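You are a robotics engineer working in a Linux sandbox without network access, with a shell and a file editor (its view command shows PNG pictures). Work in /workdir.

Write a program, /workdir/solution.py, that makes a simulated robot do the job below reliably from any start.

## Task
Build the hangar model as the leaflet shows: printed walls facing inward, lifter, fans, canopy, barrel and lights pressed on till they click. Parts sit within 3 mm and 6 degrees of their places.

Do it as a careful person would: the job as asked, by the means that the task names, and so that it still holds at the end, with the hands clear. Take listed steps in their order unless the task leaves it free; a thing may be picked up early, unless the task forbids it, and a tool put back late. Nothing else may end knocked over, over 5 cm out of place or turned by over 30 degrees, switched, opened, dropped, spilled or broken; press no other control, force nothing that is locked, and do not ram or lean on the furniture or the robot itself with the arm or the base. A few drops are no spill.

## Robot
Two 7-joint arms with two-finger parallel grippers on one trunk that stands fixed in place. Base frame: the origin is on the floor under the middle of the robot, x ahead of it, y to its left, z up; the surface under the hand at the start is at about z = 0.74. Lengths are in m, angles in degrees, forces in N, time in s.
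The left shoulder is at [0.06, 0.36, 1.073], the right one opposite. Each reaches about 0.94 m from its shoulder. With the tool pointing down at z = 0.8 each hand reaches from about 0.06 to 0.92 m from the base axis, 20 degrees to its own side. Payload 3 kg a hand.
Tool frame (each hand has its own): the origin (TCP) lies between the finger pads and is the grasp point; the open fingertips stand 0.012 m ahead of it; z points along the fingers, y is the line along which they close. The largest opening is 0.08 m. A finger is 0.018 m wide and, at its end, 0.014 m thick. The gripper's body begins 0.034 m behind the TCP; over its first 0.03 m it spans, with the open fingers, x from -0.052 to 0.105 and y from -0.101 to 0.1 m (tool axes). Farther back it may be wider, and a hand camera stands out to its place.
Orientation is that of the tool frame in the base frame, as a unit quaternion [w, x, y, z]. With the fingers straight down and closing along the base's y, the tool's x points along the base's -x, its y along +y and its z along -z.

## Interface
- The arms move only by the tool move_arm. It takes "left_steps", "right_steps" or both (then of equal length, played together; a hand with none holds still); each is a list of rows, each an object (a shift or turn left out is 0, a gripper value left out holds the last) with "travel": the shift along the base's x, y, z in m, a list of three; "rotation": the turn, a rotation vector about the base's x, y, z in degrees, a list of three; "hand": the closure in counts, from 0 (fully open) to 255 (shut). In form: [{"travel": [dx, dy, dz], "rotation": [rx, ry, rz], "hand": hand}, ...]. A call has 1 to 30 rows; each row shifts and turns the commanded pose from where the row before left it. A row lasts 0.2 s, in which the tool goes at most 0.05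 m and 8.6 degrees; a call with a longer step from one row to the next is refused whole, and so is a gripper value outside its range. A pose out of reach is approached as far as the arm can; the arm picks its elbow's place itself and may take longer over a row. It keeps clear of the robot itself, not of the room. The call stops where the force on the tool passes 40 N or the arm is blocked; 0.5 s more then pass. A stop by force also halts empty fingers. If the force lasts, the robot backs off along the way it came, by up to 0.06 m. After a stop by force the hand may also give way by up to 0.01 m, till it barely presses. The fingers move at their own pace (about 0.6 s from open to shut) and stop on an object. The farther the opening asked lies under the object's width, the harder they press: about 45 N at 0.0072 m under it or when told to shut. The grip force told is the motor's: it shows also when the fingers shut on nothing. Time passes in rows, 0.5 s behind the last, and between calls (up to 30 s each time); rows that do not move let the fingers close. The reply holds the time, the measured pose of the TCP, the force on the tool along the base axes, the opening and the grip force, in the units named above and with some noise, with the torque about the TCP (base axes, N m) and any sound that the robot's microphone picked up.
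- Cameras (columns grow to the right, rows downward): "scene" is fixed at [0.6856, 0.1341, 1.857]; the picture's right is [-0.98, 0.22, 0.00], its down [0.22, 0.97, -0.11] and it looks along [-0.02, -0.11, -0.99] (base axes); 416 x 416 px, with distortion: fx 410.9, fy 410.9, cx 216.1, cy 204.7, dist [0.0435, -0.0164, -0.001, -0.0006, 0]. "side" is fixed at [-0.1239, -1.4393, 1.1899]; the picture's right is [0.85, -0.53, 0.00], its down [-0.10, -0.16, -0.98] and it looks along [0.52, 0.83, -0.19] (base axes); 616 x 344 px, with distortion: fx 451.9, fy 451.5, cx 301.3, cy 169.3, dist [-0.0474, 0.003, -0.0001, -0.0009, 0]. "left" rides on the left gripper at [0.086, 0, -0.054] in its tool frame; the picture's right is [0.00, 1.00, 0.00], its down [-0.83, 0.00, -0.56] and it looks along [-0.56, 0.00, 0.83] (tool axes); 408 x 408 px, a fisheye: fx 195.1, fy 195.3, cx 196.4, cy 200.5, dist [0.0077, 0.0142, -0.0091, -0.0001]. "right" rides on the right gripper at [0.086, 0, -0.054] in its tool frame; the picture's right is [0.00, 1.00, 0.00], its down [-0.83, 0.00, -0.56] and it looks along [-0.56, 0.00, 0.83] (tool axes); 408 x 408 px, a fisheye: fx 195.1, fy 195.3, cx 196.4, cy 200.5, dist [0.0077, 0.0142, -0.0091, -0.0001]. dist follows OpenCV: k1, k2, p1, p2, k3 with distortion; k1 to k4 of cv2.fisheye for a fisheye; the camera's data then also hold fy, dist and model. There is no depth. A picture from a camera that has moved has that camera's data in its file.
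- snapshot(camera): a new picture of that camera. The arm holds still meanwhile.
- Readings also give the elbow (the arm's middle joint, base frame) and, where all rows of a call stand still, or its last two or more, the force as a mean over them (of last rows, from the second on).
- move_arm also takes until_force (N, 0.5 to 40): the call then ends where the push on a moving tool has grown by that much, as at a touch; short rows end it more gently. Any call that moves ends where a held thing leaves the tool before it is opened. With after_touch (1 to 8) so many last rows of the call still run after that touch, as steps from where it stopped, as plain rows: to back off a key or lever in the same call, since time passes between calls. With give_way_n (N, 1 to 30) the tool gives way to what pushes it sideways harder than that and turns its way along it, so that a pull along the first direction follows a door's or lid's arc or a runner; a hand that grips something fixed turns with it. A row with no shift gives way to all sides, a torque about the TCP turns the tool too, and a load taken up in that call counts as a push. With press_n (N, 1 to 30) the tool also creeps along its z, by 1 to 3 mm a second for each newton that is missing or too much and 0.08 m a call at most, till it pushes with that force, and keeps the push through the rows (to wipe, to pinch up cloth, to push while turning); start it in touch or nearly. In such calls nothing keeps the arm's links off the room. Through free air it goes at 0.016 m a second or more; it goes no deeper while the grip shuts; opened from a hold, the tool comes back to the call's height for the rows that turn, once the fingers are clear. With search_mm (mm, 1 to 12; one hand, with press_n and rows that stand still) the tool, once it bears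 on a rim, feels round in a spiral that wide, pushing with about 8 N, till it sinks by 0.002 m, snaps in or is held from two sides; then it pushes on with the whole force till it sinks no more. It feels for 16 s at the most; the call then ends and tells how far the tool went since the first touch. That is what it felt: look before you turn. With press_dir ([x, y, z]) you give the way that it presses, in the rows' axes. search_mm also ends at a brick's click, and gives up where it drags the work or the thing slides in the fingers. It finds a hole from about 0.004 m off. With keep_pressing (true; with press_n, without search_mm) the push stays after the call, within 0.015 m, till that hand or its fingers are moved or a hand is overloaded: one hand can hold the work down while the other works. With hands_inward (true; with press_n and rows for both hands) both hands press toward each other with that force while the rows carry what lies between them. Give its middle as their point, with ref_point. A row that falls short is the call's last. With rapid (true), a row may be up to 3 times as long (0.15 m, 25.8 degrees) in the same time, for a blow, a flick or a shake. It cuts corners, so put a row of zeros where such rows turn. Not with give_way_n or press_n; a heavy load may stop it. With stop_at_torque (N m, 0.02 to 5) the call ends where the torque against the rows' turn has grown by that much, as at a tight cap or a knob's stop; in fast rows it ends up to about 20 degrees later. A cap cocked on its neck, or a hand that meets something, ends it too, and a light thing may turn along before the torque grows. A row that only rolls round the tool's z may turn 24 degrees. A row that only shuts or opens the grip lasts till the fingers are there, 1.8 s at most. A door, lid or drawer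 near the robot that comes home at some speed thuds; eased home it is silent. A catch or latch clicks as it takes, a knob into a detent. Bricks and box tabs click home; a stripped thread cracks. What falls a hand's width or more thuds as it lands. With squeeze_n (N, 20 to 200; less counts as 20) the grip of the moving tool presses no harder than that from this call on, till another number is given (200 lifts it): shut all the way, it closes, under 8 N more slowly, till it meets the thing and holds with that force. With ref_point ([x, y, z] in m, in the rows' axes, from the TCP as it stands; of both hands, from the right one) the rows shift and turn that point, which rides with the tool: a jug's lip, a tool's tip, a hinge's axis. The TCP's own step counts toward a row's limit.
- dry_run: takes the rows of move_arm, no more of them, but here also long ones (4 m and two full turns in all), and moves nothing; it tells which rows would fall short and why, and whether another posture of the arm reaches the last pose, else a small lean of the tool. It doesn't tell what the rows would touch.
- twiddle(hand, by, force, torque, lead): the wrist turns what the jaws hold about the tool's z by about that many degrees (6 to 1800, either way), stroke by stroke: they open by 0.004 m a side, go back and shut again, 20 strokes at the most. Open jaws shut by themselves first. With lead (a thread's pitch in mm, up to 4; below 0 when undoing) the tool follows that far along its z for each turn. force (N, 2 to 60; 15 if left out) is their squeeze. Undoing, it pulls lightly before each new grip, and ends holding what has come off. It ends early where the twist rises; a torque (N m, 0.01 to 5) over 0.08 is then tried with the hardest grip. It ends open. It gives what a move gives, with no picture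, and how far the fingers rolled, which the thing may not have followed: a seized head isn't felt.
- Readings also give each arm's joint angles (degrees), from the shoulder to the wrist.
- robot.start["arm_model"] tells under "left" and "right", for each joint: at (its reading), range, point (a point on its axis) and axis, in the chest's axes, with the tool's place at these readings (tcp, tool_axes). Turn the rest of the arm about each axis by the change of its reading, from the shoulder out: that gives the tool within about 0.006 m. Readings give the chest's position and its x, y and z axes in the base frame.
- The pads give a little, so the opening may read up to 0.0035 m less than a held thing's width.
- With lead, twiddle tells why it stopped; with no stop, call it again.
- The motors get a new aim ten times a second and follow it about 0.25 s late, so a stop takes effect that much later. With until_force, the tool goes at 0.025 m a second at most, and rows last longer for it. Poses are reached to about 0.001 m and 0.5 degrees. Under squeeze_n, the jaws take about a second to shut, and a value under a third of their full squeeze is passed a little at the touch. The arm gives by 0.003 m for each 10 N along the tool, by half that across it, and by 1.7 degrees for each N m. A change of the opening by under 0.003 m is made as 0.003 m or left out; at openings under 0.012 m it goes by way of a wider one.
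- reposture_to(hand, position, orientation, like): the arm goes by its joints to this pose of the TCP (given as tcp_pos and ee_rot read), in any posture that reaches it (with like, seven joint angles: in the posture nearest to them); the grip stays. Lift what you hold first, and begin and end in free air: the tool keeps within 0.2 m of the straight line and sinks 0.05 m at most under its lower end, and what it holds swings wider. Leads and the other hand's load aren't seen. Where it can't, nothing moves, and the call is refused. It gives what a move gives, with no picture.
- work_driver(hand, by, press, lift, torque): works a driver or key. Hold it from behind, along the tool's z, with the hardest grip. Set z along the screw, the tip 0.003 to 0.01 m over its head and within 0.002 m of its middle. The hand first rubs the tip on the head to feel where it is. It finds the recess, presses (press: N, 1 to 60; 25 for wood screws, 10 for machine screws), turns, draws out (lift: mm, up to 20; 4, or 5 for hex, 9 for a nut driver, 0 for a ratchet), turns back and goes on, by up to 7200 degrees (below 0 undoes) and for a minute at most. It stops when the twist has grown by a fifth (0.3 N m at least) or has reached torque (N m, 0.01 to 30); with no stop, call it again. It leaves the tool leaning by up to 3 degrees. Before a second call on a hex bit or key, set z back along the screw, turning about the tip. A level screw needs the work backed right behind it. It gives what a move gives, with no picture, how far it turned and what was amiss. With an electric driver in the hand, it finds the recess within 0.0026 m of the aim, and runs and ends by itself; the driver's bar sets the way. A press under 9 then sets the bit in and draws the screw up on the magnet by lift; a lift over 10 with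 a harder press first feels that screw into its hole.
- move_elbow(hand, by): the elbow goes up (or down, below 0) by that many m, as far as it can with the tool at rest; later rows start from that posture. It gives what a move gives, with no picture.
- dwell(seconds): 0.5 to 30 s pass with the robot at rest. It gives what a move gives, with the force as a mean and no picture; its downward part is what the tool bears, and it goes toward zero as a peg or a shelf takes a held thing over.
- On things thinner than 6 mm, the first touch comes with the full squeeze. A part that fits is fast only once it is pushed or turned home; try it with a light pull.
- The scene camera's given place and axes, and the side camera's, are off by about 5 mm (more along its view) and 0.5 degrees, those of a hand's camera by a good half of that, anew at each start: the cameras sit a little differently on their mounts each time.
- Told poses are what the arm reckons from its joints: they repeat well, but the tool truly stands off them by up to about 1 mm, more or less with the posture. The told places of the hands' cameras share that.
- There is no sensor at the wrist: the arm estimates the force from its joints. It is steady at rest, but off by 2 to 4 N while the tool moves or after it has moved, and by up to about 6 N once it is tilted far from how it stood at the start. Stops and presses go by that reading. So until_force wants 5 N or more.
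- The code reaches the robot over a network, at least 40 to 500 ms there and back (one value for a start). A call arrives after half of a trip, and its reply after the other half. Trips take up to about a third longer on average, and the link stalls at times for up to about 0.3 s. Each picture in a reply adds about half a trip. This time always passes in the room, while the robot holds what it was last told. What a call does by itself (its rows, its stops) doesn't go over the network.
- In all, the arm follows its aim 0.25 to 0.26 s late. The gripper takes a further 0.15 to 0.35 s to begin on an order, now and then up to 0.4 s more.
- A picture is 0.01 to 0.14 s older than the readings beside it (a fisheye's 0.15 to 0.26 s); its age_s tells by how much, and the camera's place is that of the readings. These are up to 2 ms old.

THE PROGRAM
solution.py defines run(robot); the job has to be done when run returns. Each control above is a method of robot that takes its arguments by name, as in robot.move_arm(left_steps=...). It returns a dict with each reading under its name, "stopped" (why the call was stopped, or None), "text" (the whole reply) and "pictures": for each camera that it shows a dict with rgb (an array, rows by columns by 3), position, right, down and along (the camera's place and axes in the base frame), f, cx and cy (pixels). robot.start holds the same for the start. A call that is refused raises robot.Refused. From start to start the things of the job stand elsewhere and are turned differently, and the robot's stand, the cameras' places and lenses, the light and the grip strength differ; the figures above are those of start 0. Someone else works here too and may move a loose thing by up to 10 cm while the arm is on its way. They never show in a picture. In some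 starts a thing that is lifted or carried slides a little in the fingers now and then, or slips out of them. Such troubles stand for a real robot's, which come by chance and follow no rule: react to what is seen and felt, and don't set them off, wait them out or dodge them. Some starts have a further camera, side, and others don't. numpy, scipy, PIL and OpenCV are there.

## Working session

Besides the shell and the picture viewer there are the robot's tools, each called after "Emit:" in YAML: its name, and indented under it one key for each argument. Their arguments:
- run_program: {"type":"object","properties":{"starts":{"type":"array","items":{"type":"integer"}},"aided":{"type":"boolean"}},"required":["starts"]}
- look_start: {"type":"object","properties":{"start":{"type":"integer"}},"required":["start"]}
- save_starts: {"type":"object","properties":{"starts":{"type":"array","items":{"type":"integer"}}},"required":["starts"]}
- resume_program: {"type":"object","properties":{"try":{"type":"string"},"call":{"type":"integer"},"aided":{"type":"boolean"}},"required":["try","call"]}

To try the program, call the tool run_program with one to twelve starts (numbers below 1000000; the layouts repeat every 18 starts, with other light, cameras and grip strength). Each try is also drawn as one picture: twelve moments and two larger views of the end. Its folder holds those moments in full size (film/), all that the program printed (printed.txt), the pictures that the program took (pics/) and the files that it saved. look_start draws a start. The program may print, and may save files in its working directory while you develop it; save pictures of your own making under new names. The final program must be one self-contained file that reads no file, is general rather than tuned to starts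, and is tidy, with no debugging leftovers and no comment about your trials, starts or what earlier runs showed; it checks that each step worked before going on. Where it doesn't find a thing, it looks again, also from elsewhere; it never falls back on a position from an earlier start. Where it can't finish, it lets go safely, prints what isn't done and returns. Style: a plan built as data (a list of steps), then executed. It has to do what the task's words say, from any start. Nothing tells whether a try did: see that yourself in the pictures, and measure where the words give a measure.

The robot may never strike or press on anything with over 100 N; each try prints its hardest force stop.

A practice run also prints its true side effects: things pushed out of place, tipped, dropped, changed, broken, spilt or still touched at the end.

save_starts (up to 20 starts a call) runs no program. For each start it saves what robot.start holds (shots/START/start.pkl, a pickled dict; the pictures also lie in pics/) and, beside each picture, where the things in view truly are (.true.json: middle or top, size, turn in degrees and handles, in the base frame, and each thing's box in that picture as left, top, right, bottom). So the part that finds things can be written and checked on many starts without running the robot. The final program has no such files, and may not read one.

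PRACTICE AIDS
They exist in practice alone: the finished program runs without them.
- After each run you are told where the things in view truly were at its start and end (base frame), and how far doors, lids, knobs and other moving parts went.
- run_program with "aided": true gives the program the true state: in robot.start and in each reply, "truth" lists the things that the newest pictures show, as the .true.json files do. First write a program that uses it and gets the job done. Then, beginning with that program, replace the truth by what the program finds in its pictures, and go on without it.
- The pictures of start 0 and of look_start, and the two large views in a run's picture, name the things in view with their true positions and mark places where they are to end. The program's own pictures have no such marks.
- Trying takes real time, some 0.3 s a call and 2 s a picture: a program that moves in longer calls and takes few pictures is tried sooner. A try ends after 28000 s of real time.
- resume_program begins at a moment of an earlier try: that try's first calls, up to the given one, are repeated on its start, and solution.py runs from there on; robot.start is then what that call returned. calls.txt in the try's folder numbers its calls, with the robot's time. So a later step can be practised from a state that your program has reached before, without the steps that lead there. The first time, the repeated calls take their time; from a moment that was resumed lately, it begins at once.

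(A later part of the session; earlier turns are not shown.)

```bash
cd /workdir && cat src/p8_build.py
```

```text
# ---------------------------------------------------------------- the plan

@dataclass
class Step:
    """A part's place on the base (mm), and how far above it the part meets its pin, post or groove.

    A part that has to click has presses: the points along its top where a fingertip may push it home."""
    kind: Kind
    at: tuple = (0, 0, 0)
    lead: float = 0
    yaw: float = 0
    presses: tuple = ()
    action: str = "carry"

    @property
    def place(self):
        return pose(np.array(self.at) * MM) @ turn(Z, self.yaw)


PLAN = [
    Step(BARREL, (-50, 20, 0), 8, presses=(0,)),
    Step(HULL, (27.5, -24, 0), 8, presses=(-24, 4)),
    Step(FAN, (10, 17, 5), 8, presses=(0,)),
    Step(FAN, (10, -65, 5), 8, presses=(0,)),
    Step(CANOPY, (32, -24, 20), 8, presses=(-3, 6)),
    Step(BASE, action="draw_nearer"),
    Step(PILLAR, (-95, -35, 0), 89),
    Step(PILLAR, (-95, 60, 0), 89),
    Step(PILLAR, (0, 60, 0), 89),
    Step(PILLAR, (95, 60, 0), 89),
    Step(DOOR_WALL, (47.5, 60, 0), 70),
    Step(PIPE_WALL, (-95, 12.5, 0), 70, yaw=90),
    Step(WINDOW_WALL, (-47.5, 60, 0), 70),
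    Step(BASE, action="square_pillars"),
    Step(RAIL, (0, 12.5, 70), 19),
    Step(LIGHT, (95, 60, 80), 9, presses=(0,)),
    Step(LIGHT, (-95, -35, 80), 9, presses=(0,)),
]

# Tool poses over the base: ahead, height, yaw and pitch. Camera places over the table: ahead and outward.
CALIBRATION_POSES = [(0, 0.9, -20, 0), (0, 0.93, -25, 30), (-0.06, 0.9, -110, 0), (-0.11, 0.9, -25, -20),
                     (-0.07, 0.9, 60, 0)]
SWEEPS = [[(-0.25, 0.12), (-0.1, 0.17), (0.06, 0.19), (0.06, 0.39), (-0.1, 0.39), (-0.25, 0.36)],
          [(-0.34, 0.05), (-0.34, 0.29), (-0.17, 0.46), (0, 0.46), (0.12, 0.3), (-0.03, 0.27), (-0.05, 0.1)]]


# ---------------------------------------------------------------- doing it

class Builder:
    def __init__(self, robot):
        self.arms = [Arm(robot, hand) for hand in HANDS]
        self.bench, self.searches, self.doubts, self.flaws = None, 0, [], []

    # ---- getting about

    def outline(self, arm):
        points = [BODY_POINTS, finger_points(arm.opening)]
        return np.vstack(points + ([apply(arm.grasp, arm.load.kind.shape.skin)] if arm.load else []))

    def clear_heights(self, arm, poses, ground=0):
        """For each tool pose: the height from which on it keeps well clear of everything, and above that ground."""
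        relief, outline = self.bench.relief(arm.load), self.outline(arm)
        bodies = (np.vstack([apply(T, outline), arm.joint_points(T)]) for T in poses)
        return np.array([T[2, 3] + max(0.014 - relief.clearance(body, 15), ground - body[:, 2].min())
                         for T, body in zip(poses, bodies)])

    def lifted(self, arm, T):
        return raised(T, self.clear_heights(arm, [T])[0])

    def route(self, arm, goal):
        """A way that rises, crosses at a clear height and sinks toward the goal: straight, or nearer the arm's home."""
        ground = TALLEST_PART * (np.linalg.norm((goal - arm.aim)[:2, 3]) > 0.03)
        inward = [shifted(T, (arm.home - T)[:3, 3] * (0.6, 0.6, 0)) for T in (arm.aim, goal)]
        upright = [tool_pose(T[:3, 3], arm.posture(T)[2]) for T in inward]
        for stops in ([arm.aim, *middle, goal] for middle in ([], upright, inward)):
            path = [arm.aim] + [T for A, B in zip(stops, stops[1:]) for T in arm.between(A, B, 0.012, 5)]
            height = self.clear_heights(arm, path, ground).max()
            route = [raised(T, height) for T in stops] + [self.lifted(arm, goal)]
            if height < arm.home[2, 3] and arm.can_follow(route):
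                return route
        return None

    def rest(self, but=None):
        for arm in self.arms:
            if arm is not but and gap(arm.aim, arm.home)[0] > 0.02:
                arm.move(*self.route(arm, arm.home) or [raised(arm.aim, 0.95)])
                arm.straighten()

    def go(self, arm, goal):
        """Goes clear of everything to the goal; the last stretch down it feels its way."""
        self.rest(but=arm)
        route = self.route(arm, goal) or self.rest() or self.route(arm, goal)
        if not route:
            raise Trouble(f"the {arm.hand} arm has no clear way")
        arm.move(*route)
        drop = (route[-1] - goal)[2, 3]
        if drop > MM and arm.feel(-Z * drop, 12, 5 * MM):
            raise Trouble("something is in the way")

    def look_from(self, arm, eye, turned=0):
        """Takes a picture from as near that place as reach and room allow, looking outward unless turned."""
        eye = np.minimum(eye, (np.inf, arm.chain.fence - 0.025, np.inf))
        way, yaw = unit((arm.home[:3, 3] - eye) * (1, 1, 0)), heading(eye - arm.shoulder) - turned * arm.side
        for retreat, pitch in itertools.product(np.arange(0, 0.5, 0.02), (0, 15, -15)):
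            wish = tool_pose(eye + way * retreat, yaw, pitch) @ pose(-arm.mount[:3, 3])
            if arm.strain(wish[None])[0] < np.inf and arm.posture(wish)[0] < WRIST_REACH - 0.01:
                T = self.lifted(arm, wish)
                if (T - wish)[2, 3] < 0.12 and arm.at_ease(T):
                    self.go(arm, T)
                    break
        return arm.look()

    def nearest_arm(self, point):
        return min(self.arms, key=lambda arm: np.linalg.norm(point - arm.shoulder))

    # ---- looking

    def spot_base(self, arm):
        for x, y in ((0.68, 0.05), (0.76, 0.12), (0.58, -0.05), (0.7, 0.3)):
            arm.move(tool_pose((x, y * arm.side, 0.97), -20 * arm.side))
            base = find_base(arm.look())
            if base is not None:
                return base
        raise Trouble("the base isn't to be seen")

    def calibrate(self, arm):
        base, views = self.bench.base.pose, []
        for ahead, z, yaw, pitch in CALIBRATION_POSES:
            arm.move(tool_pose((base[0, 3] + ahead, base[1, 3] + 0.02 * arm.side, z), yaw * arm.side, pitch))
            views.append(arm.look())
        found = calibrate(views, base)
        if not found:
            raise Trouble("the views of the base don't agree")
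        arm.mount, self.bench.base.pose = arm.mount @ found[0], found[1]
        plate = apply(found[1], BASE.shape.skin[BASE.shape.paint == "grey"])
        arm.grey = np.median(np.vstack([view.colours(plate) for view in views]), 0)
        for view in views:
            view.pose, view.grey = view.tool @ arm.mount, arm.grey
        return views

    def sweep(self, arm, places):
        return [self.look_from(arm, self.bench.middle + (x, y * arm.side, 0.22)) for x, y in places]

    def survey(self):
        left, right = self.arms
        right.move(right.home)
        self.bench, views = Bench(self.spot_base(left)), []
        for arm in self.arms:
            arm.chain.fence = self.bench.middle[1] + TABLE_HALF_WIDTH - LINK_RADIUS
            views += self.calibrate(arm)[::2] + self.sweep(arm, SWEEPS[0])
            self.rest()
        self.take_stock(views)
        if self.bench.missing():
            self.search()

    def take_stock(self, views):
        """Notes what the views show, and looks closely at what may be a missing part."""
        for hunch in itertools.islice(filter(self.bench.lacks, self.bench.find_missing(views)), 4):
            if self.bench.follow(hunch, self.views_of(hunch)) and self.bench.lacks(hunch):
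                self.bench.parts.append(hunch)

    def search(self):
        """Looks over the table from other places than the last time."""
        self.searches += 1
        places, views = SWEEPS[self.searches % len(SWEEPS)], []
        for arm in self.arms:
            arm.grip(FULL_OPENING)
            views += self.sweep(arm, places)
        self.take_stock(views)

    def look_at_base(self):
        arm = self.nearest_arm(self.bench.base.pose[:3, 3])
        for offset in ((-0.08, 0, 0.22), (-0.02, -0.08, 0.22), (-0.12, 0.08, 0.22)):
            view = self.look_from(arm, self.bench.base.pose[:3, 3] + offset)
            base = find_base(view)
            if base is not None:
                return self.bench.move(self.bench.base, base)
        raise Trouble("the base isn't to be seen")

    def views_of(self, thing):
        """Pictures from two sides and from above. They show an end of a lying part, and a turned wall's print."""
        arm = self.nearest_arm(thing.centre)
        arm.grip(FULL_OPENING)
        back, first = heading(arm.shoulder - thing.centre), 55
        if abs(thing.pose[2, 2]) < 0.7 and thing.kind not in WALLS:
            first = wrapped(2 * (heading(thing.pose[:3, 2]) - back)) / 2
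        above = thing.centre + Z * (0.1 + 0.6 * thing.kind.shape.radius)
        sides = [turn(Z, back + angle)[:3, 0] * 0.085 for angle in (first, first - np.copysign(110, first))]
        views = [self.look_from(arm, above + side) for side in sides]
        averted = thing.kind in WALLS and thing.pose[:3, 1] @ turn(Z, back)[:3, 0] > 0.4
        return views + [self.look_from(arm, above - thing.pose[:3, 1] * (0.08, 0.08, 0) * averted, 160 * averted)]

    def study(self, part):
        """Looks closely at a loose part, following it if it has moved. One that isn't there counts as missing."""
        for _ in range(3):
            views, was = self.views_of(part), Thing(part.kind, part.pose)
            if not self.bench.follow(part, views):
                break
            turned_round = part.kind in WALLS and part.pose[:3, 1] @ was.pose[:3, 1] < 0
            if np.linalg.norm(part.centre - was.centre) < 0.02 and not turned_round:
                return self.bench.review(views, part)
        self.bench.forget(part)
        raise Trouble(f"the {part.kind.name} isn't where it was")

    # ---- choosing

    def planner(self, part, goal, *without):
        relief = self.bench.relief(part, *without)
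        return Planner(self.arms, relief, self.bench.floor, part.kind, goal, self.doubts)

    def plan(self, part, goal, method):
        """What that method of the planner proposes, checked for reach; None if there is nothing."""
        for _ in range(8):
            transfer = method(self.planner(part, goal), part.pose)
            if transfer.cost == np.inf:
                break
            arm, tools = transfer.pick.arm, [transfer.pick.tool, transfer.place.tool]
            self.rest(but=arm)
            failed = [T for T in tools if not arm.can_reach(arm.home, T)]
            self.doubts += [(arm, T, np.inf if failed else RETRY_COST) for T in failed or tools]
            if not failed:
                return transfer
        return None

    def put_aside(self, part, goal):
        self.study(part)
        transfer = self.plan(part, goal, Planner.aside)
        if transfer:
            self.pick(part, transfer.pick)
            self.set_down(transfer.place)
        return bool(transfer)

    def make_room(self, part, goal):
        """Puts aside a loose part that is in the hand's way, or else drags the part into the open."""
        others = [p for p in self.bench.parts if p is not part and not p.built and p.kind not in WALLS]
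        for other in sorted(others, key=lambda p: np.linalg.norm(p.centre - part.centre)):
            ends = np.vstack([part.centre, goal[..., :3, 3]])
            distance = np.linalg.norm(other.centre - ends, axis=1).min() - other.kind.shape.radius
            if distance < 0.12 and self.planner(part, goal, other).next_transfer(part.pose).cost < np.inf:
                if self.put_aside(other, goal):
                    return
        stroke = self.plan(part, goal, Planner.drag)
        if not stroke:
            raise Trouble(f"there is no way to take the {part.kind.name}")
        self.drag(part, stroke)

    # ---- taking and setting down

    def drag(self, part, stroke):
        arm, low = stroke.pick.arm, stroke.pick.hold.low
        arm.grip(0)
        self.go(arm, shifted(stroke.pick.tool, Z * 0.02))
        if arm.feel(-Z * (0.023 if low else 0.028), 6, 2 * MM) or low:
            arm.move(shifted(arm.aim, Z * (1.3 if low else -1.5) * MM))
            arm.feel((stroke.place.tool - stroke.pick.tool)[:3, 3], 25 if low else 15, 4 * MM)
            part.pose = shifted(part.pose, (arm.tool - stroke.pick.tool)[:3, 3] * (1, 1, 0))
        self.let_go(arm, 0)

    def resting_pose(self, part, T, views):
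        """Measures the part under the hand, unless something hides it. Two views also tell its height.

        A standing wall shows only its edge, so lengthwise it is kept near where it was seen from the side."""
        shape, bench = part.kind.shape, self.bench
        views = [view.behind(bench.covers(part)) for view in views if bench.in_sight(part, view)]
        if not views:
            return T
        rests, along = resting(shape, T, 3 if len(views) > 1 else 1), np.cross(Z, T[:3, 1]) * (part.kind in WALLS)

        def prior(S):
            return np.r_[rests(S), along @ (S - T)[:3, 3] / (0.4 * MM)]

        fits = [fit_edges(views, shape, shifted(T, way * 2 * MM), prior) for way in (0, X, -X, Y, -Y)]
        seen, share = max(fits, key=lambda fit: fit[1] + 0.08 * (fit is fits[0]))
        if share < PART_SHARE or gap(seen, T)[0] > 4.5 * MM or not bench.shows(part, seen, views[-1:]):
            raise Trouble(f"the {part.kind.name} isn't where it was")
        return seen @ turn(Z, np.degrees(twist_between(seen, T)[5]) * (part.kind.fold == ROUND))

    def take(self, part, stance):
        """Shuts the fingers on the part. Gives its pose in the tool's axes."""
        arm, grasp = stance.arm, stance.hold.grasp
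        arm.grip(stance.opening)
        self.go(arm, self.lifted(arm, shifted(stance.tool, Z * 0.04)))
        above = arm.look()
        T = self.resting_pose(part, stance.part, [above])
        tool = T @ inverse(grasp)
        miss = (tool - arm.tool)[:3, 3]
        arm.ease(shifted(arm.aim, miss * (1, 1, 0)), shifted(arm.aim, miss + Z * 3 * MM))
        arm.move(shifted(tool, (arm.aim - arm.tool)[:3, 3]), travel=2 * MM)
        if stance.hold.low and arm.feel(-Z * 5 * MM, travel=0.6 * MM):
            arm.move(shifted(arm.aim, -Z * 1.5 * MM))
        part.pose = self.resting_pose(part, T, [above, arm.look()])
        slip = twist_between(arm.tool, part.pose @ inverse(grasp)) * BETWEEN_PADS
        arm.grip(0)
        if not -4.5 * MM < arm.opening - stance.hold.width < 1.5 * MM or arm.opening < 1 * MM:
            arm.grip(stance.opening)
            raise Trouble(f"the fingers missed the {part.kind.name}")
        return nudged(np.eye(4), slip) @ grasp

    def pick(self, part, stance):
        arm = stance.arm
        arm.grasp = arm.first_grasp = self.take(part, stance)
        arm.load, arm.source = part, stance
        arm.move(shifted(arm.aim, Z * 0.025), travel=8 * MM)

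    def let_go(self, arm, opening):
        if arm.load:
            arm.load.pose, arm.load = arm.tool @ arm.grasp, None
        arm.grip(opening)
        arm.move(shifted(arm.aim, Z * 0.048), travel=0.012)

    def set_down(self, stance):
        """Sets the part in the hand down gently. A wall goes back into its slot, or has to stand plumb."""
        arm, wall = stance.arm, stance.arm.load.kind in WALLS
        lead = SLOT_DEPTH * (wall and any(gap(slot, stance.part)[0] < 0.04 for slot in self.bench.slots))
        self.go(arm, shifted(stance.part @ inverse(arm.grasp), Z * (lead + 0.02)))
        self.sight_load(arm, arm.look())
        tool = stance.part @ inverse(arm.grasp)
        if wall:
            arm.ease(pose(arm.aim[:3, 3], tool[:3, :3]))
        if lead:
            self.slide_in(arm, stance.part, lead)
        else:
            arm.feel(Z * ((tool - arm.tool)[2, 3] - 1 * MM), 6)
        self.let_go(arm, stance.opening)

    # ---- fitting

    def sight_load(self, arm, view):
        """Measures how the part sits in the fingers, where it may have slid or swung. Tells whether it shows.

        A wall held by its faces shows only its edge, which tells nothing of a swing."""
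        shape, view = arm.load.kind.shape, view.behind(self.bench.covers(arm.load))

        def fitted(slide, swing, slack):
            tool = shifted(view.tool, -Z * slide * MM) @ turn(Y, swing)
            spread = np.array([0.3 * MM * slack, 0.2 * MM, 0.5 * MM * slack, 0.002, 0.02 * slack, 0.002])
            return fit_edges([view], shape, tool @ arm.first_grasp,
                             lambda S: twist_between(tool, S @ inverse(arm.first_grasp)) / spread)[0]

        edge_on = arm.load.kind in WALLS and not arm.source.hold.low
        moves = list(itertools.product(range(-6, 16, 3), [0] if edge_on else range(-16, 17, 8)))
        poses = [fitted(0, 0, 0.4)] + [fitted(*move, 0.8) for move in moves]
        agreeing, total = np.transpose([crosswise_support(view, shape, T) for T in poses])
        shares = agreeing / (np.maximum(total, total[0]) + 10)
        best = np.argmax(shares - np.r_[0, 0.15 + 0.007 * np.abs(moves)[:, 1]])
        if shares[best] > HELD_SHARE:
            arm.grasp = inverse(view.tool) @ poses[best]
        return shares[best] > HELD_SHARE

    def sight(self, arm, support):
        """Measures the part in the hand and what it goes onto in one picture. A leaning hand may not see the holder."""
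        view, part = arm.look(), arm.load
        if not self.sight_load(arm, view):
            raise Trouble(f"the {part.kind.name} has shifted in the fingers")
        seen = self.bench.measure(support, [view.behind([(part.kind.shape, view.tool @ arm.grasp)])], part)
        if support is self.bench.base and not seen:
            raise Trouble("the base isn't where it was")

    def slide_in(self, arm, seat, lead, tight=False):
        """Lowers the part onto its pin or into its groove, pressing it if it is tight. Tells whether it is in."""
        def short():
            return (arm.tool @ arm.grasp - seat)[2, 3]

        arm.clicks = 0
        foot = np.zeros(3) if seat[2, 2] > 0.9 else arm.load.kind.shape.centre - 0.04 * seat[2, :3]
        arm.settle(shifted(seat @ inverse(arm.grasp), Z * (lead + 2 * MM)), apply(arm.grasp, foot))
        arm.feel(-Z * (short() + 8 * MM), travel=max(1 * MM, short() / 24))
        if not tight:
            if 2.5 * MM < short() < lead - 8 * MM:
                arm.press(8)
            return short() < min(0.4 * lead, 8 * MM)
        for force in PRESS_FORCES:
            if not arm.clicks and 0 < short() < lead - 0.5 * MM:
                arm.press(force)
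        if not arm.clicks:
            self.sight_load(arm, arm.look())
        return bool(arm.clicks) or short() < lead - 1.5 * MM

    def insert(self, stance, support, lead, pokes, tight=False):
        """Puts the part in the hand onto the base or into the holder, and lets go of it."""
        arm, part, place = stance.arm, stance.arm.load, inverse(support.pose) @ stance.part

        def over(height):
            return shifted(support.pose @ place @ inverse(arm.grasp), Z * (lead + height))

        self.go(arm, over(0.022))
        for poke in pokes:
            self.sight(arm, support)
            arm.ease(over(0.018), over(8 * MM))
            self.sight(arm, support)
            if self.slide_in(arm, support.pose @ place @ poke, lead, tight):
                break
            arm.move(raised(arm.aim, over(0.018)[2, 3]), travel=5 * MM)
        else:
            raise Trouble(f"the {part.kind.name} doesn't go home")
        self.let_go(arm, stance.opening)
        part.pose = support.pose @ place

    def fit(self, step, stance):
        arm, part = stance.arm, stance.arm.load
        self.insert(stance, self.bench.base, step.lead * MM, POKES, bool(step.presses))
        view, part.built = arm.look(), True
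        self.bench.measure(self.bench.base, [view])
        if arm.clicks or any(self.press_home(part, x) for x in 2 * step.presses):
            return
        part.built = False
        if not (self.bench.shows(part, part.pose, [view]) or self.bench.shows(part, part.pose, self.views_of(part))):
            raise Trouble(f"the {part.kind.name} doesn't sit in its place")
        part.built = True
        if step.presses:
            self.flaws.append(f"the {part.kind.name} hasn't clicked")

    def press_home(self, part, x):
        """Presses with shut fingertips on the part's top, so far (mm) from its middle. Tells whether it clicked."""
        top = part.kind.shape.solids[0 if part.kind is HULL else -1].corners[:, 2].max()
        stance = self.planner(part, part.pose).push(apply(part.pose, (x * MM, 0, top)))
        arm = stance.arm
        if not arm:
            return False
        arm.clicks = 0
        arm.grip(0)
        self.go(arm, shifted(stance.tool, Z * 0.025))
        arm.ease(shifted(arm.aim, (stance.tool - arm.tool)[:3, 3] + Z * 0.018))
        if arm.feel(-Z * 0.027):
            arm.press(FINGERTIP_FORCE, 3, part.pose[:3, 1])
        arm.move(shifted(arm.aim, Z * 0.04), travel=0.01)
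        self.bench.measure(self.bench.base, [arm.look()])
        return bool(arm.clicks)

    # ---- the steps

    def carry(self, step):
        """Brings a part one stage on toward the step's place. Tells whether it now sits there."""
        if not self.bench.loose(step.kind):
            self.search()
        goal = self.bench.base.pose @ step.place
        part = min(self.bench.loose(step.kind), default=None, key=lambda p: self.planner(p, goal).direct(p.pose).cost)
        if not part:
            raise Trouble(f"no {step.kind.name} is to be seen")
        self.study(part)
        fallen = part.kind in WALLS and not part.upright
        if fallen:  # A flat wall is first stood on its side, in a slot if the arm can, and then on its foot in a slot.
            goal, sides = self.bench.slot_poses(part, [0]), self.bench.slot_poses(part, [1, 3])
            if abs(part.pose[2, 1]) > 0.6 and self.planner(part, sides).next_transfer(part.pose).cost < np.inf:
                goal = sides
        transfer = self.plan(part, goal, Planner.next_transfer)
        if not transfer:
            self.make_room(part, goal)
            return False
        self.pick(part, transfer.pick)
        if not transfer.final:
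            self.set_down(transfer.place)
        elif fallen:
            self.insert(transfer.place, self.bench.holder, SLOT_DEPTH + 2 * MM, SLOT_POKES)
        else:
            self.fit(step, transfer.place)
        return part.built

    def draw_nearer(self, _):
        """Slides the base a little toward the robot by a post if a wall's place is out of reach otherwise."""
        bench, base = self.bench, self.bench.base
        trips = [np.array([tool_pose(T[:3, 3] + Z * 0.06) for T in (wall.pose, base.pose @ step.place)])
                 for step in PLAN if step.kind in WALLS for wall in bench.loose(step.kind)]
        stretches = np.array([[arm.posture(trip)[0].max() for arm in self.arms] for trip in trips] + [[0, 0]])
        shift = (bench.middle - X * BASE_SHIFT - base.pose[:3, 3]) * (1, 1, 0)
        if stretches.min(1).max() < WRIST_REACH + 0.02 or np.linalg.norm(shift) < 8 * MM:
            return True
        goal = shifted(base.pose, shift)
        taken = Relief(bench.middle, [Thing(BASE, goal)])
        for part in bench.parts:
            if not part.built and taken.clearance(apply(part.pose, part.kind.shape.skin), 15) < -3 * MM:
                return not self.put_aside(part, goal)
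        transfer = self.plan(base, goal, Planner.direct)
        if transfer:
            arm = transfer.pick.arm
            grasp = self.take(base, transfer.pick)
            arm.feel(shift, 20, 3 * MM)
            bench.move(base, arm.tool @ grasp)
            self.let_go(arm, transfer.place.opening)
            self.look_at_base()
        return not transfer

    def twist_of(self, pillar):
        arm = self.nearest_arm(pillar.centre)
        arm.grip(FULL_OPENING)
        view = self.look_from(arm, pillar.centre + Z * 0.14)
        self.bench.measure(self.bench.base, [view])
        return self.bench.twist(pillar, view)

    def square_pillars(self, _):
        """Shuts the fingers on each pillar that a wall has turned on its post, which sets it square again."""
        for pillar in [part for part in self.bench.parts if part.kind is PILLAR]:
            twist = self.twist_of(pillar)
            transfer = twist > 2.5 and self.plan(pillar, pillar.pose, Planner.direct)
            if transfer:
                arm, opening = transfer.pick.arm, transfer.pick.opening
                arm.grip(opening)
                self.go(arm, transfer.pick.tool)
                arm.grip(0)
                self.let_go(arm, opening)
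                twist = self.twist_of(pillar)
            if twist > TOLERANCE[1]:
                self.flaws.append("a pillar stands turned")
        return True

    def free_hands(self):
        """Puts back what a hand still holds, notes where a lost part fell, and takes the hands home."""
        for arm in self.arms:
            if arm.load and arm.opening < 0.4 * arm.source.hold.width:
                arm.load.pose = self.bench.floor.lowered(arm.load.kind.shape.corners, arm.tool @ arm.grasp)
                arm.load = None
            lift = (self.lifted(arm, arm.aim) - arm.aim)[2, 3]
            if lift:
                arm.move(shifted(arm.aim, Z * min(lift + 0.01, 0.15)), travel=8 * MM)
            if arm.load:
                self.set_down(arm.source)
        self.rest()

    def give_up(self):
        """Lowers what a hand still holds onto whatever is under it and lets go."""
        for arm in self.arms:
            with contextlib.suppress(Trouble):
                if arm.load:
                    arm.feel(Z * (TABLE_Z - arm.aim[2, 3]), 6, 4 * MM)
                    self.let_go(arm, arm.source.opening)

    def do(self, step):
        """Tells whether the step got done. After trouble it starts again from what is then to be seen."""
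        self.doubts, trouble = [], None
        for _ in range(CARRIES):
            try:
                self.free_hands()
                if trouble:
                    self.look_at_base()
                    trouble = None
                if getattr(self, step.action)(step):
                    return True
            except Trouble as caught:
                trouble = caught
        self.flaws.append(str(trouble or f"the {step.kind.name} didn't get to its place"))
        return False


# Offsets from the measured place at which a part is tried in turn. A wall is put into a slot corner first.
POKES = [pose((x * MM, y * MM, 0)) @ turn(Z, yaw) for x, y, yaw in
         [(0, 0, 0), (0, 0, 0), (1.3, 0, 0), (-1.3, 0, 0), (0, 1.1, 0), (0, -1.1, 0), (0, 0, 0.6), (0, 0, -0.6)]]
SLOT_POKES = [swung(pose(Y * y * 0.3 * MM), Y * np.radians(3), DOOR_WALL.shape.centre)
              for y in sorted(range(-6, 7), key=abs)]
BETWEEN_PADS = np.array([1, 0, 1, 0, 1, 0])
PRESS_FORCES, FINGERTIP_FORCE = (14, 21, 28), 30
SLOT_DEPTH = 14 * MM
BASE_SHIFT = 0.042
TALLEST_PART = TABLE_Z + 0.095
CARRIES, RETRY_COST = 24, 0.5


def run(robot):
    builder, left = Builder(robot), PLAN
    try:
        builder.survey()
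        left = list(itertools.dropwhile(builder.do, PLAN))
        builder.free_hands()
    except Trouble as trouble:
        builder.flaws.append(str(trouble))
        builder.give_up()
    undone = [f"the {step.kind.name} isn't fitted" for step in left if step.kind is not BASE] + builder.flaws
    print("Not done: " + "; ".join(undone) if undone else "The hangar is built.")
```

```bash
cd /workdir && cat src/p5_arm.py src/p7_bench.py
```

```text
# ---------------------------------------------------------------- the arms

DOWN = turn(Y, 180)
ROW_TRAVEL, ROW_SINK, ROW_TURN, MAX_ROWS = 0.035, 0.015, 8.0, 30
FULL_OPENING = 0.08
TOOL_LENGTH, WRIST_OFFSET, WRIST_REACH, LINK_RADIUS, HANDS_APART = 0.207, 0.088, 0.71, 0.11, 0.23
TOUCH_FORCE, MOST_LEAN = 8, 56


class Trouble(Exception):
    """Something went otherwise than planned; the step is tried again from what is seen."""


def tool_pose(position, yaw=0.0, pitch=0.0):
    """Fingers down; the camera looks toward the yaw, and the pitch swings the fingers that way."""
    return pose(position) @ turn(Z, yaw) @ turn(Y, -pitch) @ DOWN


def fingertips_at(point, yaw=0.0, pitch=0.0):
    """The tool's pose with the lowest part of its fingertips at the point."""
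    return tool_pose(point, yaw, pitch) @ pose(-Z * FINGERTIP - X * np.sign(pitch) * 9 * MM)


class Chain:
    """An arm's joints, to foresee the postures that a path leads through. No joint may go left of the fence."""

    def __init__(self, model, chest):
        self.first, self.limits, self.fence = np.array(model["at"]), np.transpose(model["range"]), np.inf
        self.axes, self.points = model["axis"] @ chest[:3, :3].T, apply(chest, model["point"])
        self.tool = chest @ pose(model["tcp"], np.transpose(model["tool_axes"]))

    def placed(self, angles):
        """The tool's pose, and each joint's axis and place."""
        T, axes, points = np.eye(4), [], []
        for axis, point, angle in zip(self.axes, self.points, np.radians(angles - self.first)):
            axes.append(T[:3, :3] @ axis)
            points.append(T[:3, :3] @ point + T[:3, 3])
            T = swung(T, axes[-1] * angle, points[-1])
        return T @ self.tool, np.array(axes), np.array(points)

    def follow(self, angles, poses, margin=1):
        """The angles after a path on which the joints move least. None if one nears a limit or the elbow swings out."""
        for goal in poses + 3 * poses[-1:]:
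            tool, axes, points = self.placed(angles)
            slack = np.minimum(angles - self.limits[0], self.limits[1] - angles).min()
            if slack < 3 * margin or points[:, 1].max() > self.fence - 0.005 * margin or abs(axes[3, 2]) > 0.65:
                return None
            rates = np.hstack([np.cross(axes, tool[:3, 3] - points), axes])
            miss = np.r_[(goal - tool)[:3, 3], rotation_vector(goal[:3, :3] @ tool[:3, :3].T)]
            angles = angles + np.degrees(rates @ np.linalg.solve(rates.T @ rates + 1e-6 * np.eye(6), miss))
        return angles if np.abs(miss).max() < MM else None


class Arm:
    """One arm. It keeps track of the pose it was last told (aim) and of what it holds."""

    def __init__(self, robot, hand):
        self.robot, self.hand, self.side = robot, hand, SIDE[hand]
        self.reply = robot.start
        self.aim = self.tool
        chest = pose(robot.start["chest position"], np.transpose(robot.start["chest axes"]))
        self.chain = Chain(robot.start["arm_model"][hand], chest)
        self.shoulder = self.chain.points[0]
        self.home = tool_pose(self.shoulder + (0.46, 0, 0.06))
        self.home_angles = self.chain.follow(self.chain.first, self.between(self.aim, self.home))
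        self.mount = inverse(self.tool) @ told_camera_pose(robot.snapshot(camera=hand)["pictures"][hand])
        self.grey = 100.0
        self.load = self.grasp = self.first_grasp = self.source = None
        self.clicks = 0

    def reading(self, name):
        return np.array(self.reply[f"{self.hand}_{name}"])

    @property
    def tool(self):
        return pose(self.reading("tcp_pos"), Rotation.from_quat(np.roll(self.reading("ee_rot"), -1)).as_matrix())

    @property
    def opening(self):
        return float(self.reading("opening"))

    def wrist(self, tools):
        """The way from the shoulder to the wrist joint."""
        z = tools[..., :3, 2]
        flange = tools[..., :3, 3] - TOOL_LENGTH * z - self.shoulder
        return flange - WRIST_OFFSET * unit(flange - z * (flange * z).sum(-1, keepdims=True))

    def joint_points(self, tool):
        return self.shoulder + self.wrist(tool) + JOINT_POINTS

    def posture(self, tools):
        """The wrist's distance from the shoulder, the tool's lean, and its yaw with the arm's own heading."""
        x, z, wrist = tools[..., :3, 0], tools[..., :3, 2], self.wrist(tools)
        ahead = heading(wrist.T)
        yaw = heading(((z - Z) * -x[..., 2:] / (1 - z[..., 2:] + 1e-9) - x).T)
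        middle = ahead - 45 * self.side
        lean = np.degrees(np.arccos(np.clip(-z[..., 2], -1, 1)))
        return np.linalg.norm(wrist, axis=-1), lean, middle + wrapped(yaw - middle), ahead

    def strain(self, tools):
        """A cost for standing at each tool pose; infinite out of reach and near the other arm's home."""
        stretch, lean, yaw, ahead = self.posture(tools)
        twist = np.abs(yaw - ahead + 45 * self.side)
        cost = 0.5 + np.abs(stretch - 0.5) + np.maximum(np.abs(stretch - 0.51) - 0.15, 0) / 0.04
        cost += lean / 40 + np.abs(yaw - ahead) / 400
        ends = tools[:, :2, 3], tools[:, :2, 3] - TOOL_LENGTH * tools[:, :2, 2]
        apart = np.linalg.norm(ends - self.home[:2, 3] * (1, -1), axis=-1).min(0) > HANDS_APART
        within = (stretch < WRIST_REACH) & (stretch > 0.24) & (twist < 152 - lean / 2) & (lean < MOST_LEAN)
        return np.where(within & apart, cost, np.inf)

    def between(self, A, B, travel=ROW_TRAVEL, swing=ROW_TURN):
        """Poses from A to B that turn the way the wrist can go."""
        a, b = (np.r_[T[:3, 3], swing_onto(-Z, T[:3, 2]), self.posture(T)[2]] for T in (A, B))
        angle = np.degrees(np.linalg.norm(b[3:6] - a[3:6])) + abs(b[6] - a[6])
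        n = int(np.ceil(max(np.linalg.norm(b[:3] - a[:3]) / travel, angle / swing, 1)))
        return [pose(c[:3], cv2.Rodrigues(c[3:6])[0]) @ turn(Z, c[6]) @ DOWN for c in np.linspace(a, b, n + 1)[1:]]

    def at_ease(self, tool):
        """Whether the arm gets from its home down to this pose with room to spare."""
        wrist = self.wrist(tool)
        if tool[2, 2] < -0.99 and wrist[0] > 0.4:
            return (self.shoulder + wrist)[1] < self.chain.fence - 0.015
        above = raised(tool, TABLE_Z + 0.13)
        poses = self.between(self.home, above, 0.08, 20) + [above] + self.between(above, tool, 0.08)
        return self.chain.follow(self.home_angles, poses, 3) is not None

    def path(self, waypoints, travel=ROW_TRAVEL):
        poses = [self.aim]
        for T in waypoints:
            steepness = max(unit((poses[-1] - T)[:3, 3])[2], 0.01)
            poses += self.between(poses[-1], T, min(travel, ROW_SINK / steepness)) + [T]
        return poses[1:] + poses[-1:]

    def can_follow(self, waypoints):
        return self.chain.follow(self.reading("joint angles"), self.path(waypoints)) is not None

    def rows(self, poses):
        return {f"{self.hand}_steps": [{"travel": (B[:3, 3] - A[:3, 3]).tolist(),
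                                        "rotation": np.degrees(rotation_vector(B[:3, :3] @ A[:3, :3].T)).tolist()}
                                       for A, B in zip([self.aim] + poses, poses)]}

    def can_reach(self, *waypoints):
        poses = [self.aim]
        for T in waypoints:
            poses += self.between(poses[-1], T, 0.3, 45)
        try:
            return "fall short" not in self.robot.dry_run(**self.rows(poses[1:]))["text"]
        except self.robot.Refused:
            return False

    def command(self, control="move_arm", **arguments):
        try:
            self.reply = getattr(self.robot, control)(**arguments)
        except self.robot.Refused as refusal:
            raise Trouble(f"the {self.hand} arm refuses: {refusal}") from refusal
        self.clicks += any(word in str(self.reply.get("heard")) for word in ("snap", "click"))
        return self.reply["stopped"]

    def send(self, poses, **options):
        """Plays the poses. Tells why the arm stopped on the way, if it did."""
        for k in range(0, len(poses), MAX_ROWS):
            part, start = poses[k:k + MAX_ROWS], self.aim
            stopped, self.aim = self.command(**self.rows(part), **options), part[-1]
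            distance, angle = gap(self.aim, self.tool)
            if stopped and "row's line" in stopped:
                way = unit(part[-1][:3, 3] - start[:3, 3])
                self.aim = shifted(start, way * (way @ (self.tool - start)[:3, 3]))
            elif stopped or distance > 0.015 or angle > 5:
                stopped, self.aim = stopped or "it fell short", self.tool
            if gap(self.aim, self.tool)[0] > 4 * MM:
                self.aim = pose(self.tool[:3, 3], self.aim[:3, :3])
            if stopped:
                return stopped
        return None

    def move(self, *waypoints, travel=ROW_TRAVEL, **options):
        stopped = self.send(self.path(waypoints, travel), **options)
        if stopped:
            raise Trouble(f"the {self.hand} arm: {stopped}")

    def straighten(self):
        """At home, undoes the drift that the posture and the aim have gathered."""
        stopped = self.command("reposture_to", hand=self.hand, position=self.home[:3, 3].tolist(),
                               orientation=[0, 0, 1, 0], like=self.home_angles.tolist())
        self.aim = self.tool if stopped else self.home

    def ease(self, *waypoints):
        """A slow move close to things, which ends at a touch."""
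        self.move(*waypoints, travel=3 * MM, until_force=TOUCH_FORCE + 3)

    def feel(self, shift, force=TOUCH_FORCE, travel=1.5 * MM):
        """Goes straight on till the tool meets that force. Tells whether it did."""
        stopped = self.send(self.between(self.aim, shifted(self.aim, shift), travel), until_force=force)
        if stopped and "force" not in stopped:
            raise Trouble(f"the {self.hand} arm: {stopped}")
        return bool(stopped)

    def settle(self, goal, point=(0, 0, 0), within=0.3 * MM):
        """Comes down onto the goal again and again, making up for what the point (tool axes) missed the last time."""
        for gain in (1, 0.9, 0.6, 0.6, 0.5, 0.5, 0.5):
            roll = np.degrees(twist_between(self.tool, goal)[5])
            miss = apply(goal, point) - apply(self.tool @ turn(Z, roll), point)
            if np.linalg.norm(miss[:2]) < within and abs(roll) < within / MM and miss[2] > -MM:
                return
            aim = shifted(self.aim @ turn(Z, gain * roll), gain * miss)
            self.ease(shifted(aim, Z * 7 * MM), aim)
            within *= 1.08

    def press(self, force, rocks=0, axis=Y):
        """Pushes down, giving way sideways; rocks so often about the axis unless there is a click; eases off."""
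        def push(newtons, angles=6 * (0,)):
            poses = [swung(self.aim, axis * np.radians(angle), self.aim[:3, 3]) for angle in angles]
            self.send(poses, press_n=newtons, press_dir=[0, 0, -1], give_way_n=2)

        push(force)
        for _ in range(rocks):
            if not self.clicks:
                push(force, (1, 2, 3, 3, 2, 1, 0, -1, -2, -3, -3, -2, -1, 0))
        push(3)
        self.aim = self.tool

    def grip(self, opening):
        counts = int(np.clip(255 * (1 - opening / FULL_OPENING), 0, 255))
        if self.command(**{f"{self.hand}_steps": [{"hand": counts}, {}, {}, {}]}):
            self.aim = self.tool

    def look(self):
        picture = self.robot.snapshot(camera=self.hand)["pictures"][self.hand]
        return View(picture, self.tool, self.mount, self.opening, self.grey)


# ---------------------------------------------------------------- what is where

KIT = [RAIL, HULL] + 4 * [PILLAR] + [BARREL, CANOPY] + 2 * [LIGHT] + 2 * [FAN]
WALL_SHARE, PART_SHARE, HOLDER_SHARE, HELD_SHARE = 0.5, 0.33, 0.28, 0.15
TOLERANCE = 3 * MM, 6


def nearest(views, point, count):
    showing = [view for view in views if view.framed(view.project(point), 15)]
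    return sorted(showing, key=lambda view: np.linalg.norm(view.pose[:3, 3] - point))[:count]


class Bench:
    """The things on the table, as last seen."""

    def __init__(self, base):
        self.base, self.middle = Thing(BASE, base), base[:3, 3].copy()
        self.mat = self.leaflet = self.holder = None
        self.parts = []

    def things(self, *but):
        return [t for t in [self.mat, self.base, self.leaflet, self.holder] + self.parts if t and t not in but]

    @property
    def floor(self):
        return Floor([slab for slab in (self.mat, self.base) if slab])

    @property
    def table(self):
        x, y = self.middle[:2]
        return ground_grid((x - TABLE_IN_FRONT, x + TABLE_BEHIND), (y - TABLE_HALF_WIDTH, y + TABLE_HALF_WIDTH),
                           TABLE_Z, 4 * MM)

    def on_table(self, T):
        x, y = T[:2, 3] - self.middle[:2]
        return bool(0.02 - TABLE_IN_FRONT < x < TABLE_BEHIND - 0.02 and abs(y) < TABLE_HALF_WIDTH - 0.02)

    def relief(self, *but):
        return Relief(self.middle, self.things(*but))

    def covers(self, *but):
        edge = [(MAT.shape, shifted(self.mat.pose, -Z * 2.5 * MM))] if self.mat else []
        return [t.cover for t in self.things(self.mat, self.base, *but)] + [(POST_SHAPE, self.base.pose)] + edge

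    def witnesses(self, views, *but):
        return [Witness(view, self.covers(*but)) for view in views]

    def move(self, support, T):
        """Notes a new pose of the holder, or of the base with what is built on it."""
        for part in self.parts:
            if part.built and support is self.base:
                part.pose = T @ inverse(support.pose) @ part.pose
        support.pose = T

    def measure(self, support, views, *but):
        """Measures the base or the holder anew. Tells whether it shows."""
        covers = [part.cover for part in self.parts if part not in but]
        height, least = (PLATE_Z, BASE_SHARE) if support is self.base else (self.mat.pose[2, 3], HOLDER_SHARE)
        T, share = fit_edges([view.behind(covers) for view in views], support.kind.shape, support.pose,
                             level_at(height, 1 * MM, 0.002), (6, 4, 3, 2, 1.5))
        if share > least:
            self.move(support, T)
        return share > least

    @property
    def slots(self):
        return [self.holder.pose @ pose(np.array([0, y, 6]) * MM) for y in SLOTS]

    def slot_poses(self, wall, turns):
        """The wall's poses in the free slots, facing either way and turned by so many quarters in its plane."""
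        shape = wall.kind.shape
        stands = [shifted(T, Z * np.ptp(shape.corners @ T[2, :3]) / 2 - shape.centre) for T in quarter_turns(shape)]
        poses = [slot @ way @ stands[k] for slot in self.slots for way in HOLDER.symmetries for k in turns]
        others = [other for other in self.parts if other is not wall and other.kind in WALLS]
        return np.reshape([T for T in poses if all(np.linalg.norm(apply(T, shape.centre) - other.centre) > 0.03
                                                   for other in others)], (-1, 4, 4))

    def loose(self, kind):
        return [part for part in self.parts if part.kind is kind and not part.built]

    def missing(self):
        have = [thing.kind for thing in self.things()]
        return list((Counter([MAT, LEAFLET, HOLDER, *WALLS] + KIT) - Counter(have)).elements())

    def find_missing(self, views):
        """Notes what the views show for sure. Gives hunches for the rest, the likeliest first."""
        hunches = []
        self.mat = self.mat or self.find_mat(views)
        self.leaflet = self.leaflet or self.find_leaflet(views)
        if self.mat and not self.holder:
            self.holder = self.find_holder(views)
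            self.parts += self.walls_in_holder(views) if self.holder else []
        for kinds in ([RAIL], [HULL], [PILLAR], [BARREL, CANOPY, LIGHT, FAN]):
            wanted = Counter(kind for kind in self.missing() if kind in kinds)
            witnesses = self.witnesses(views) if wanted else []
            found = [(seen, kind) for kind, count in wanted.items()
                     for seen in sightings(kind, witnesses, self.floor, self.table, count) if self.on_table(seen.pose)]
            for best, kind in sorted(found, key=lambda option: -option[0].quality):
                part = Thing(kind, best.pose)
                if best.convincing and self.lacks(part):
                    self.parts.append(part)
                hunches += [(best.paint + best.edges, part)] * int(best.paint > 0.03)
        hunches += [hunch for kind in self.missing() if kind in WALLS for hunch in self.wall_hunches(kind, views)]
        return [part for _, part in sorted(hunches, key=lambda hunch: -hunch[0])]

    def wall_hunches(self, kind, views):
        """A wall that isn't in the holder may lie where its paints show."""
        if not self.holder:
            return []
        witnesses, rng = self.witnesses(views), np.random.default_rng(1)
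        poses = [T for up in (Y, -Y) for T in guesses(kind, up, witnesses, self.floor, self.table, 10, rng)]
        hunches = []
        for share, T in sorted(((paint_share(witnesses, kind.shape, T), T) for T in poses), key=lambda pair: -pair[0]):
            wall = Thing(kind, T)
            if self.on_table(T) and all(np.linalg.norm(wall.centre - other.centre) > 0.08 for _, other in hunches):
                hunches.append((share, wall))
        return hunches

    def lacks(self, part):
        return part.kind in self.missing() and not any(map(part.overlaps, self.parts))

    def find_mat(self, views):
        green = ground_evidence(self.witnesses(views), "green", self.table + Z * 0.01)
        centre = self.table.reshape(-1, 3)[cv2.blur(green, (200, 75), borderType=cv2.BORDER_CONSTANT).argmax()]
        guess = pose(centre + Z * 0.01) @ turn(Z, -90)
        T, share = fit_edges(views, MAT.shape, guess, level_at(guess[2, 3], 1e-5, 1e-5), (6, 4, 3, 2))
        return Thing(MAT, T) if share > 0.25 else None

    def find_leaflet(self, views):
        """Finds the line where the paper meets the table."""
        witnesses = self.witnesses(views)
        bare = np.maximum(*(ground_evidence(witnesses, paint, self.table) for paint in ("wood", "green")))
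        paper = cv2.blur(-bare, (106, 3), borderType=cv2.BORDER_CONSTANT)
        rise = np.where(self.table[..., 0] > self.middle[0] + 0.1, 1.5 * paper - np.roll(paper, 3, 0), -9)
        foot = self.table.reshape(-1, 3)[rise.argmax()] - X * 6 * MM
        return Thing(LEAFLET, pose(foot) @ turn(Z, -90))

    def find_holder(self, views):
        """Finds the wooden oblong that shows against the mat."""
        grid, witnesses, options = self.table + Z * 0.02, self.witnesses(views), []
        wood = ground_evidence(witnesses, "wood", grid) * (self.floor.height(grid) > TABLE_Z)
        for yaw in range(0, 180, 6):
            local = np.abs(apply(turn(Z, -yaw), ground_grid((-0.1, 0.101), (-0.1, 0.101), 0, 4 * MM)))
            outside = np.maximum(local[..., 0] - 0.04, local[..., 1] - 0.07)
            match = cv2.filter2D(wood, -1, np.float32(2 * (outside < 0) - 1 * (outside < 0.012)))
            options.append((match.max(), pose(grid.reshape(-1, 3)[match.argmax()] - Z * 0.01) @ turn(Z, yaw)))
        guess = max(options, key=lambda option: option[0])[1]
        near = nearest(views, guess[:3, 3], 4)
        T, share = max((fit_edges(near, shape, guess @ pose(Y * y * MM), resting(shape, guess))
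                        for shape in (FULL_HOLDER, HOLDER.shape) for y in range(-9, 10, 3)), key=lambda fit: fit[1])
        return Thing(HOLDER, T) if share > PART_SHARE else None

    def walls_in_holder(self, views):
        """Tells by the prints which wall stands in which slot, and which way it faces."""
        slots, choices = self.slots, []
        kinds = [kind for kind in self.missing() if kind in WALLS]
        for slot in slots:
            others = [(DOOR_WALL.shape, T) for T in slots if T is not slot] + [self.holder.cover]
            near, ways = [view.behind(others) for view in views], slot @ HOLDER.symmetries
            scores = {kind: np.array([print_score(near, kind.shape, T) for T in ways]) for kind in kinds}
            choices.append({kind: (score.max(), ways[score.argmax()]) for kind, score in scores.items()})
        best = max(itertools.permutations(choices), key=lambda order: sum(c[k][0] for c, k in zip(order, kinds)))
        return [Thing(kind, choice[kind][1]) for choice, kind in zip(best, kinds) if choice[kind][0] > 0]

    def follow(self, part, views):
        """Finds a part anew near where it was. Tells whether it did."""
        if part.kind in WALLS:
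            return self.follow_wall(part, views)
        witnesses = self.witnesses(views, part)
        found = [sighting_near(part.kind, witnesses, self.floor, part.centre)]
        if found[0].quality < PLAIN:
            found += sightings(part.kind, witnesses, self.floor, square_round(part.centre, 0.16))
        merits = [(seen.quality + 0.3 * (seen is found[0])) * seen.convincing * self.on_table(seen.pose)
                  for seen in found]
        if any(merits):
            part.pose = found[np.argmax(merits)].pose
        return any(merits)

    def follow_wall(self, wall, views):
        """Finds a wall about as it stood, or else in a slot, or fallen."""
        witnesses = self.witnesses(views, wall)
        fits = list(standing_fits(wall.kind, witnesses, wall.pose @ quarter_turns(wall.kind.shape)[::2]))
        if not wall.upright or self.likeliest(wall, views, fits).edges < 0.6:
            fits += fallen_fits(wall.kind, witnesses, self.floor, wall.centre)
            if np.linalg.norm(wall.centre - self.holder.centre) < 0.12 and self.measure(self.holder, views, wall):
                fits += standing_fits(wall.kind, witnesses, self.slot_poses(wall, [0]))
        best = self.likeliest(wall, views, fits)
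        if best.sound:
            wall.pose = best.pose
        return best.sound

    def likeliest(self, wall, views, fits):
        """Of the fits in which the wall is in sight and rests on something, the one that the views bear out best."""
        shape, relief, others = wall.kind.shape, self.relief(wall), self.things(self.mat, self.base, wall)
        clear, found = [view.behind(self.covers(wall)) for view in views], [(0, NO_SIGHTING)]
        for T, share in sorted(fits, key=lambda fit: -fit[1])[:40]:
            skin, lifted = apply(T, shape.skin), Thing(wall.kind, shifted(T, Z * 2 * MM))
            rests = (skin[:, 2] - self.floor.height(skin)).min() > -3 * MM and relief.clearance(skin, 1.5) < 3 * MM
            in_sight = self.on_table(T) and sum(len(view.colours(skin)) for view in clear) > len(skin)
            if share > WALL_SHARE and rests and in_sight and not any(map(lifted.overlaps, others)):
                seen = Sighting(T, self.sighting(wall, T, views).paint, share)
                found.append((seen.quality + np.tanh(print_score(clear, shape, T) / 150), seen))
        return max(found, key=lambda pair: pair[0])[1]

    def in_sight(self, part, view):
        return view.behind(self.covers(part)).uncovered(apply(part.pose, part.kind.shape.skin)).mean() > 0.4

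    def review(self, views, but):
        """Follows the other loose parts that ought to show in the views and don't."""
        for part in self.parts:
            near = [view for view in nearest(views, part.centre, 3)
                    if np.linalg.norm(view.pose[:3, 3] - part.centre) < 0.25 and self.in_sight(part, view)]
            if part is not but and not part.built and len(near) > 1 and not self.shows(part, part.pose, near):
                self.follow(part, views)

    def forget(self, part):
        """Drops a part from the record, so that it is searched for; with a wall, the holder and all in it."""
        lost = [part]
        if part.kind in WALLS:
            self.holder, lost = None, [wall for kind in WALLS for wall in self.loose(kind)]
        self.parts = [other for other in self.parts if other not in lost]

    def sighting(self, part, T, views):
        shape, spread = part.kind.shape, np.repeat([0.2 * MM, 0.003], 3)
        covers, witnesses = self.covers(part), []
        seen, share = fit_edges([view.behind(covers) for view in views], shape, T,
                                lambda S: twist_between(T, S) / spread)
        for view in views:
            facing = (shape.patch * (apply(inverse(T), view.pose[:3, 3]) - shape.skin)).sum(1) > 0
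            front = apply(T, shape.skin[facing])
            witnesses.append(Witness(view, [cover for cover in covers if view.hidden(front, *cover).mean() > 0.2]))
        return Sighting(seen, paint_share(witnesses, shape, seen), share)

    def twist(self, part, view):
        """How far (degrees) a fitted part stands turned about its upright axis."""
        shape, views, prior = part.kind.shape, [view.behind(self.covers(part))], resting(part.kind.shape, part.pose, 3)
        fits = [fit_edges(views, shape, part.pose @ turn(Z, angle), prior) for angle in (0, -5, 5)]
        return gap(max(fits, key=lambda fit: fit[1])[0], part.pose)[1]

    def shows(self, part, T, views):
        """Whether the views bear out that the part has this pose."""
        seen = self.sighting(part, T, views)
        return seen.sound and np.less(gap(seen.pose, T), TOLERANCE).all()
```

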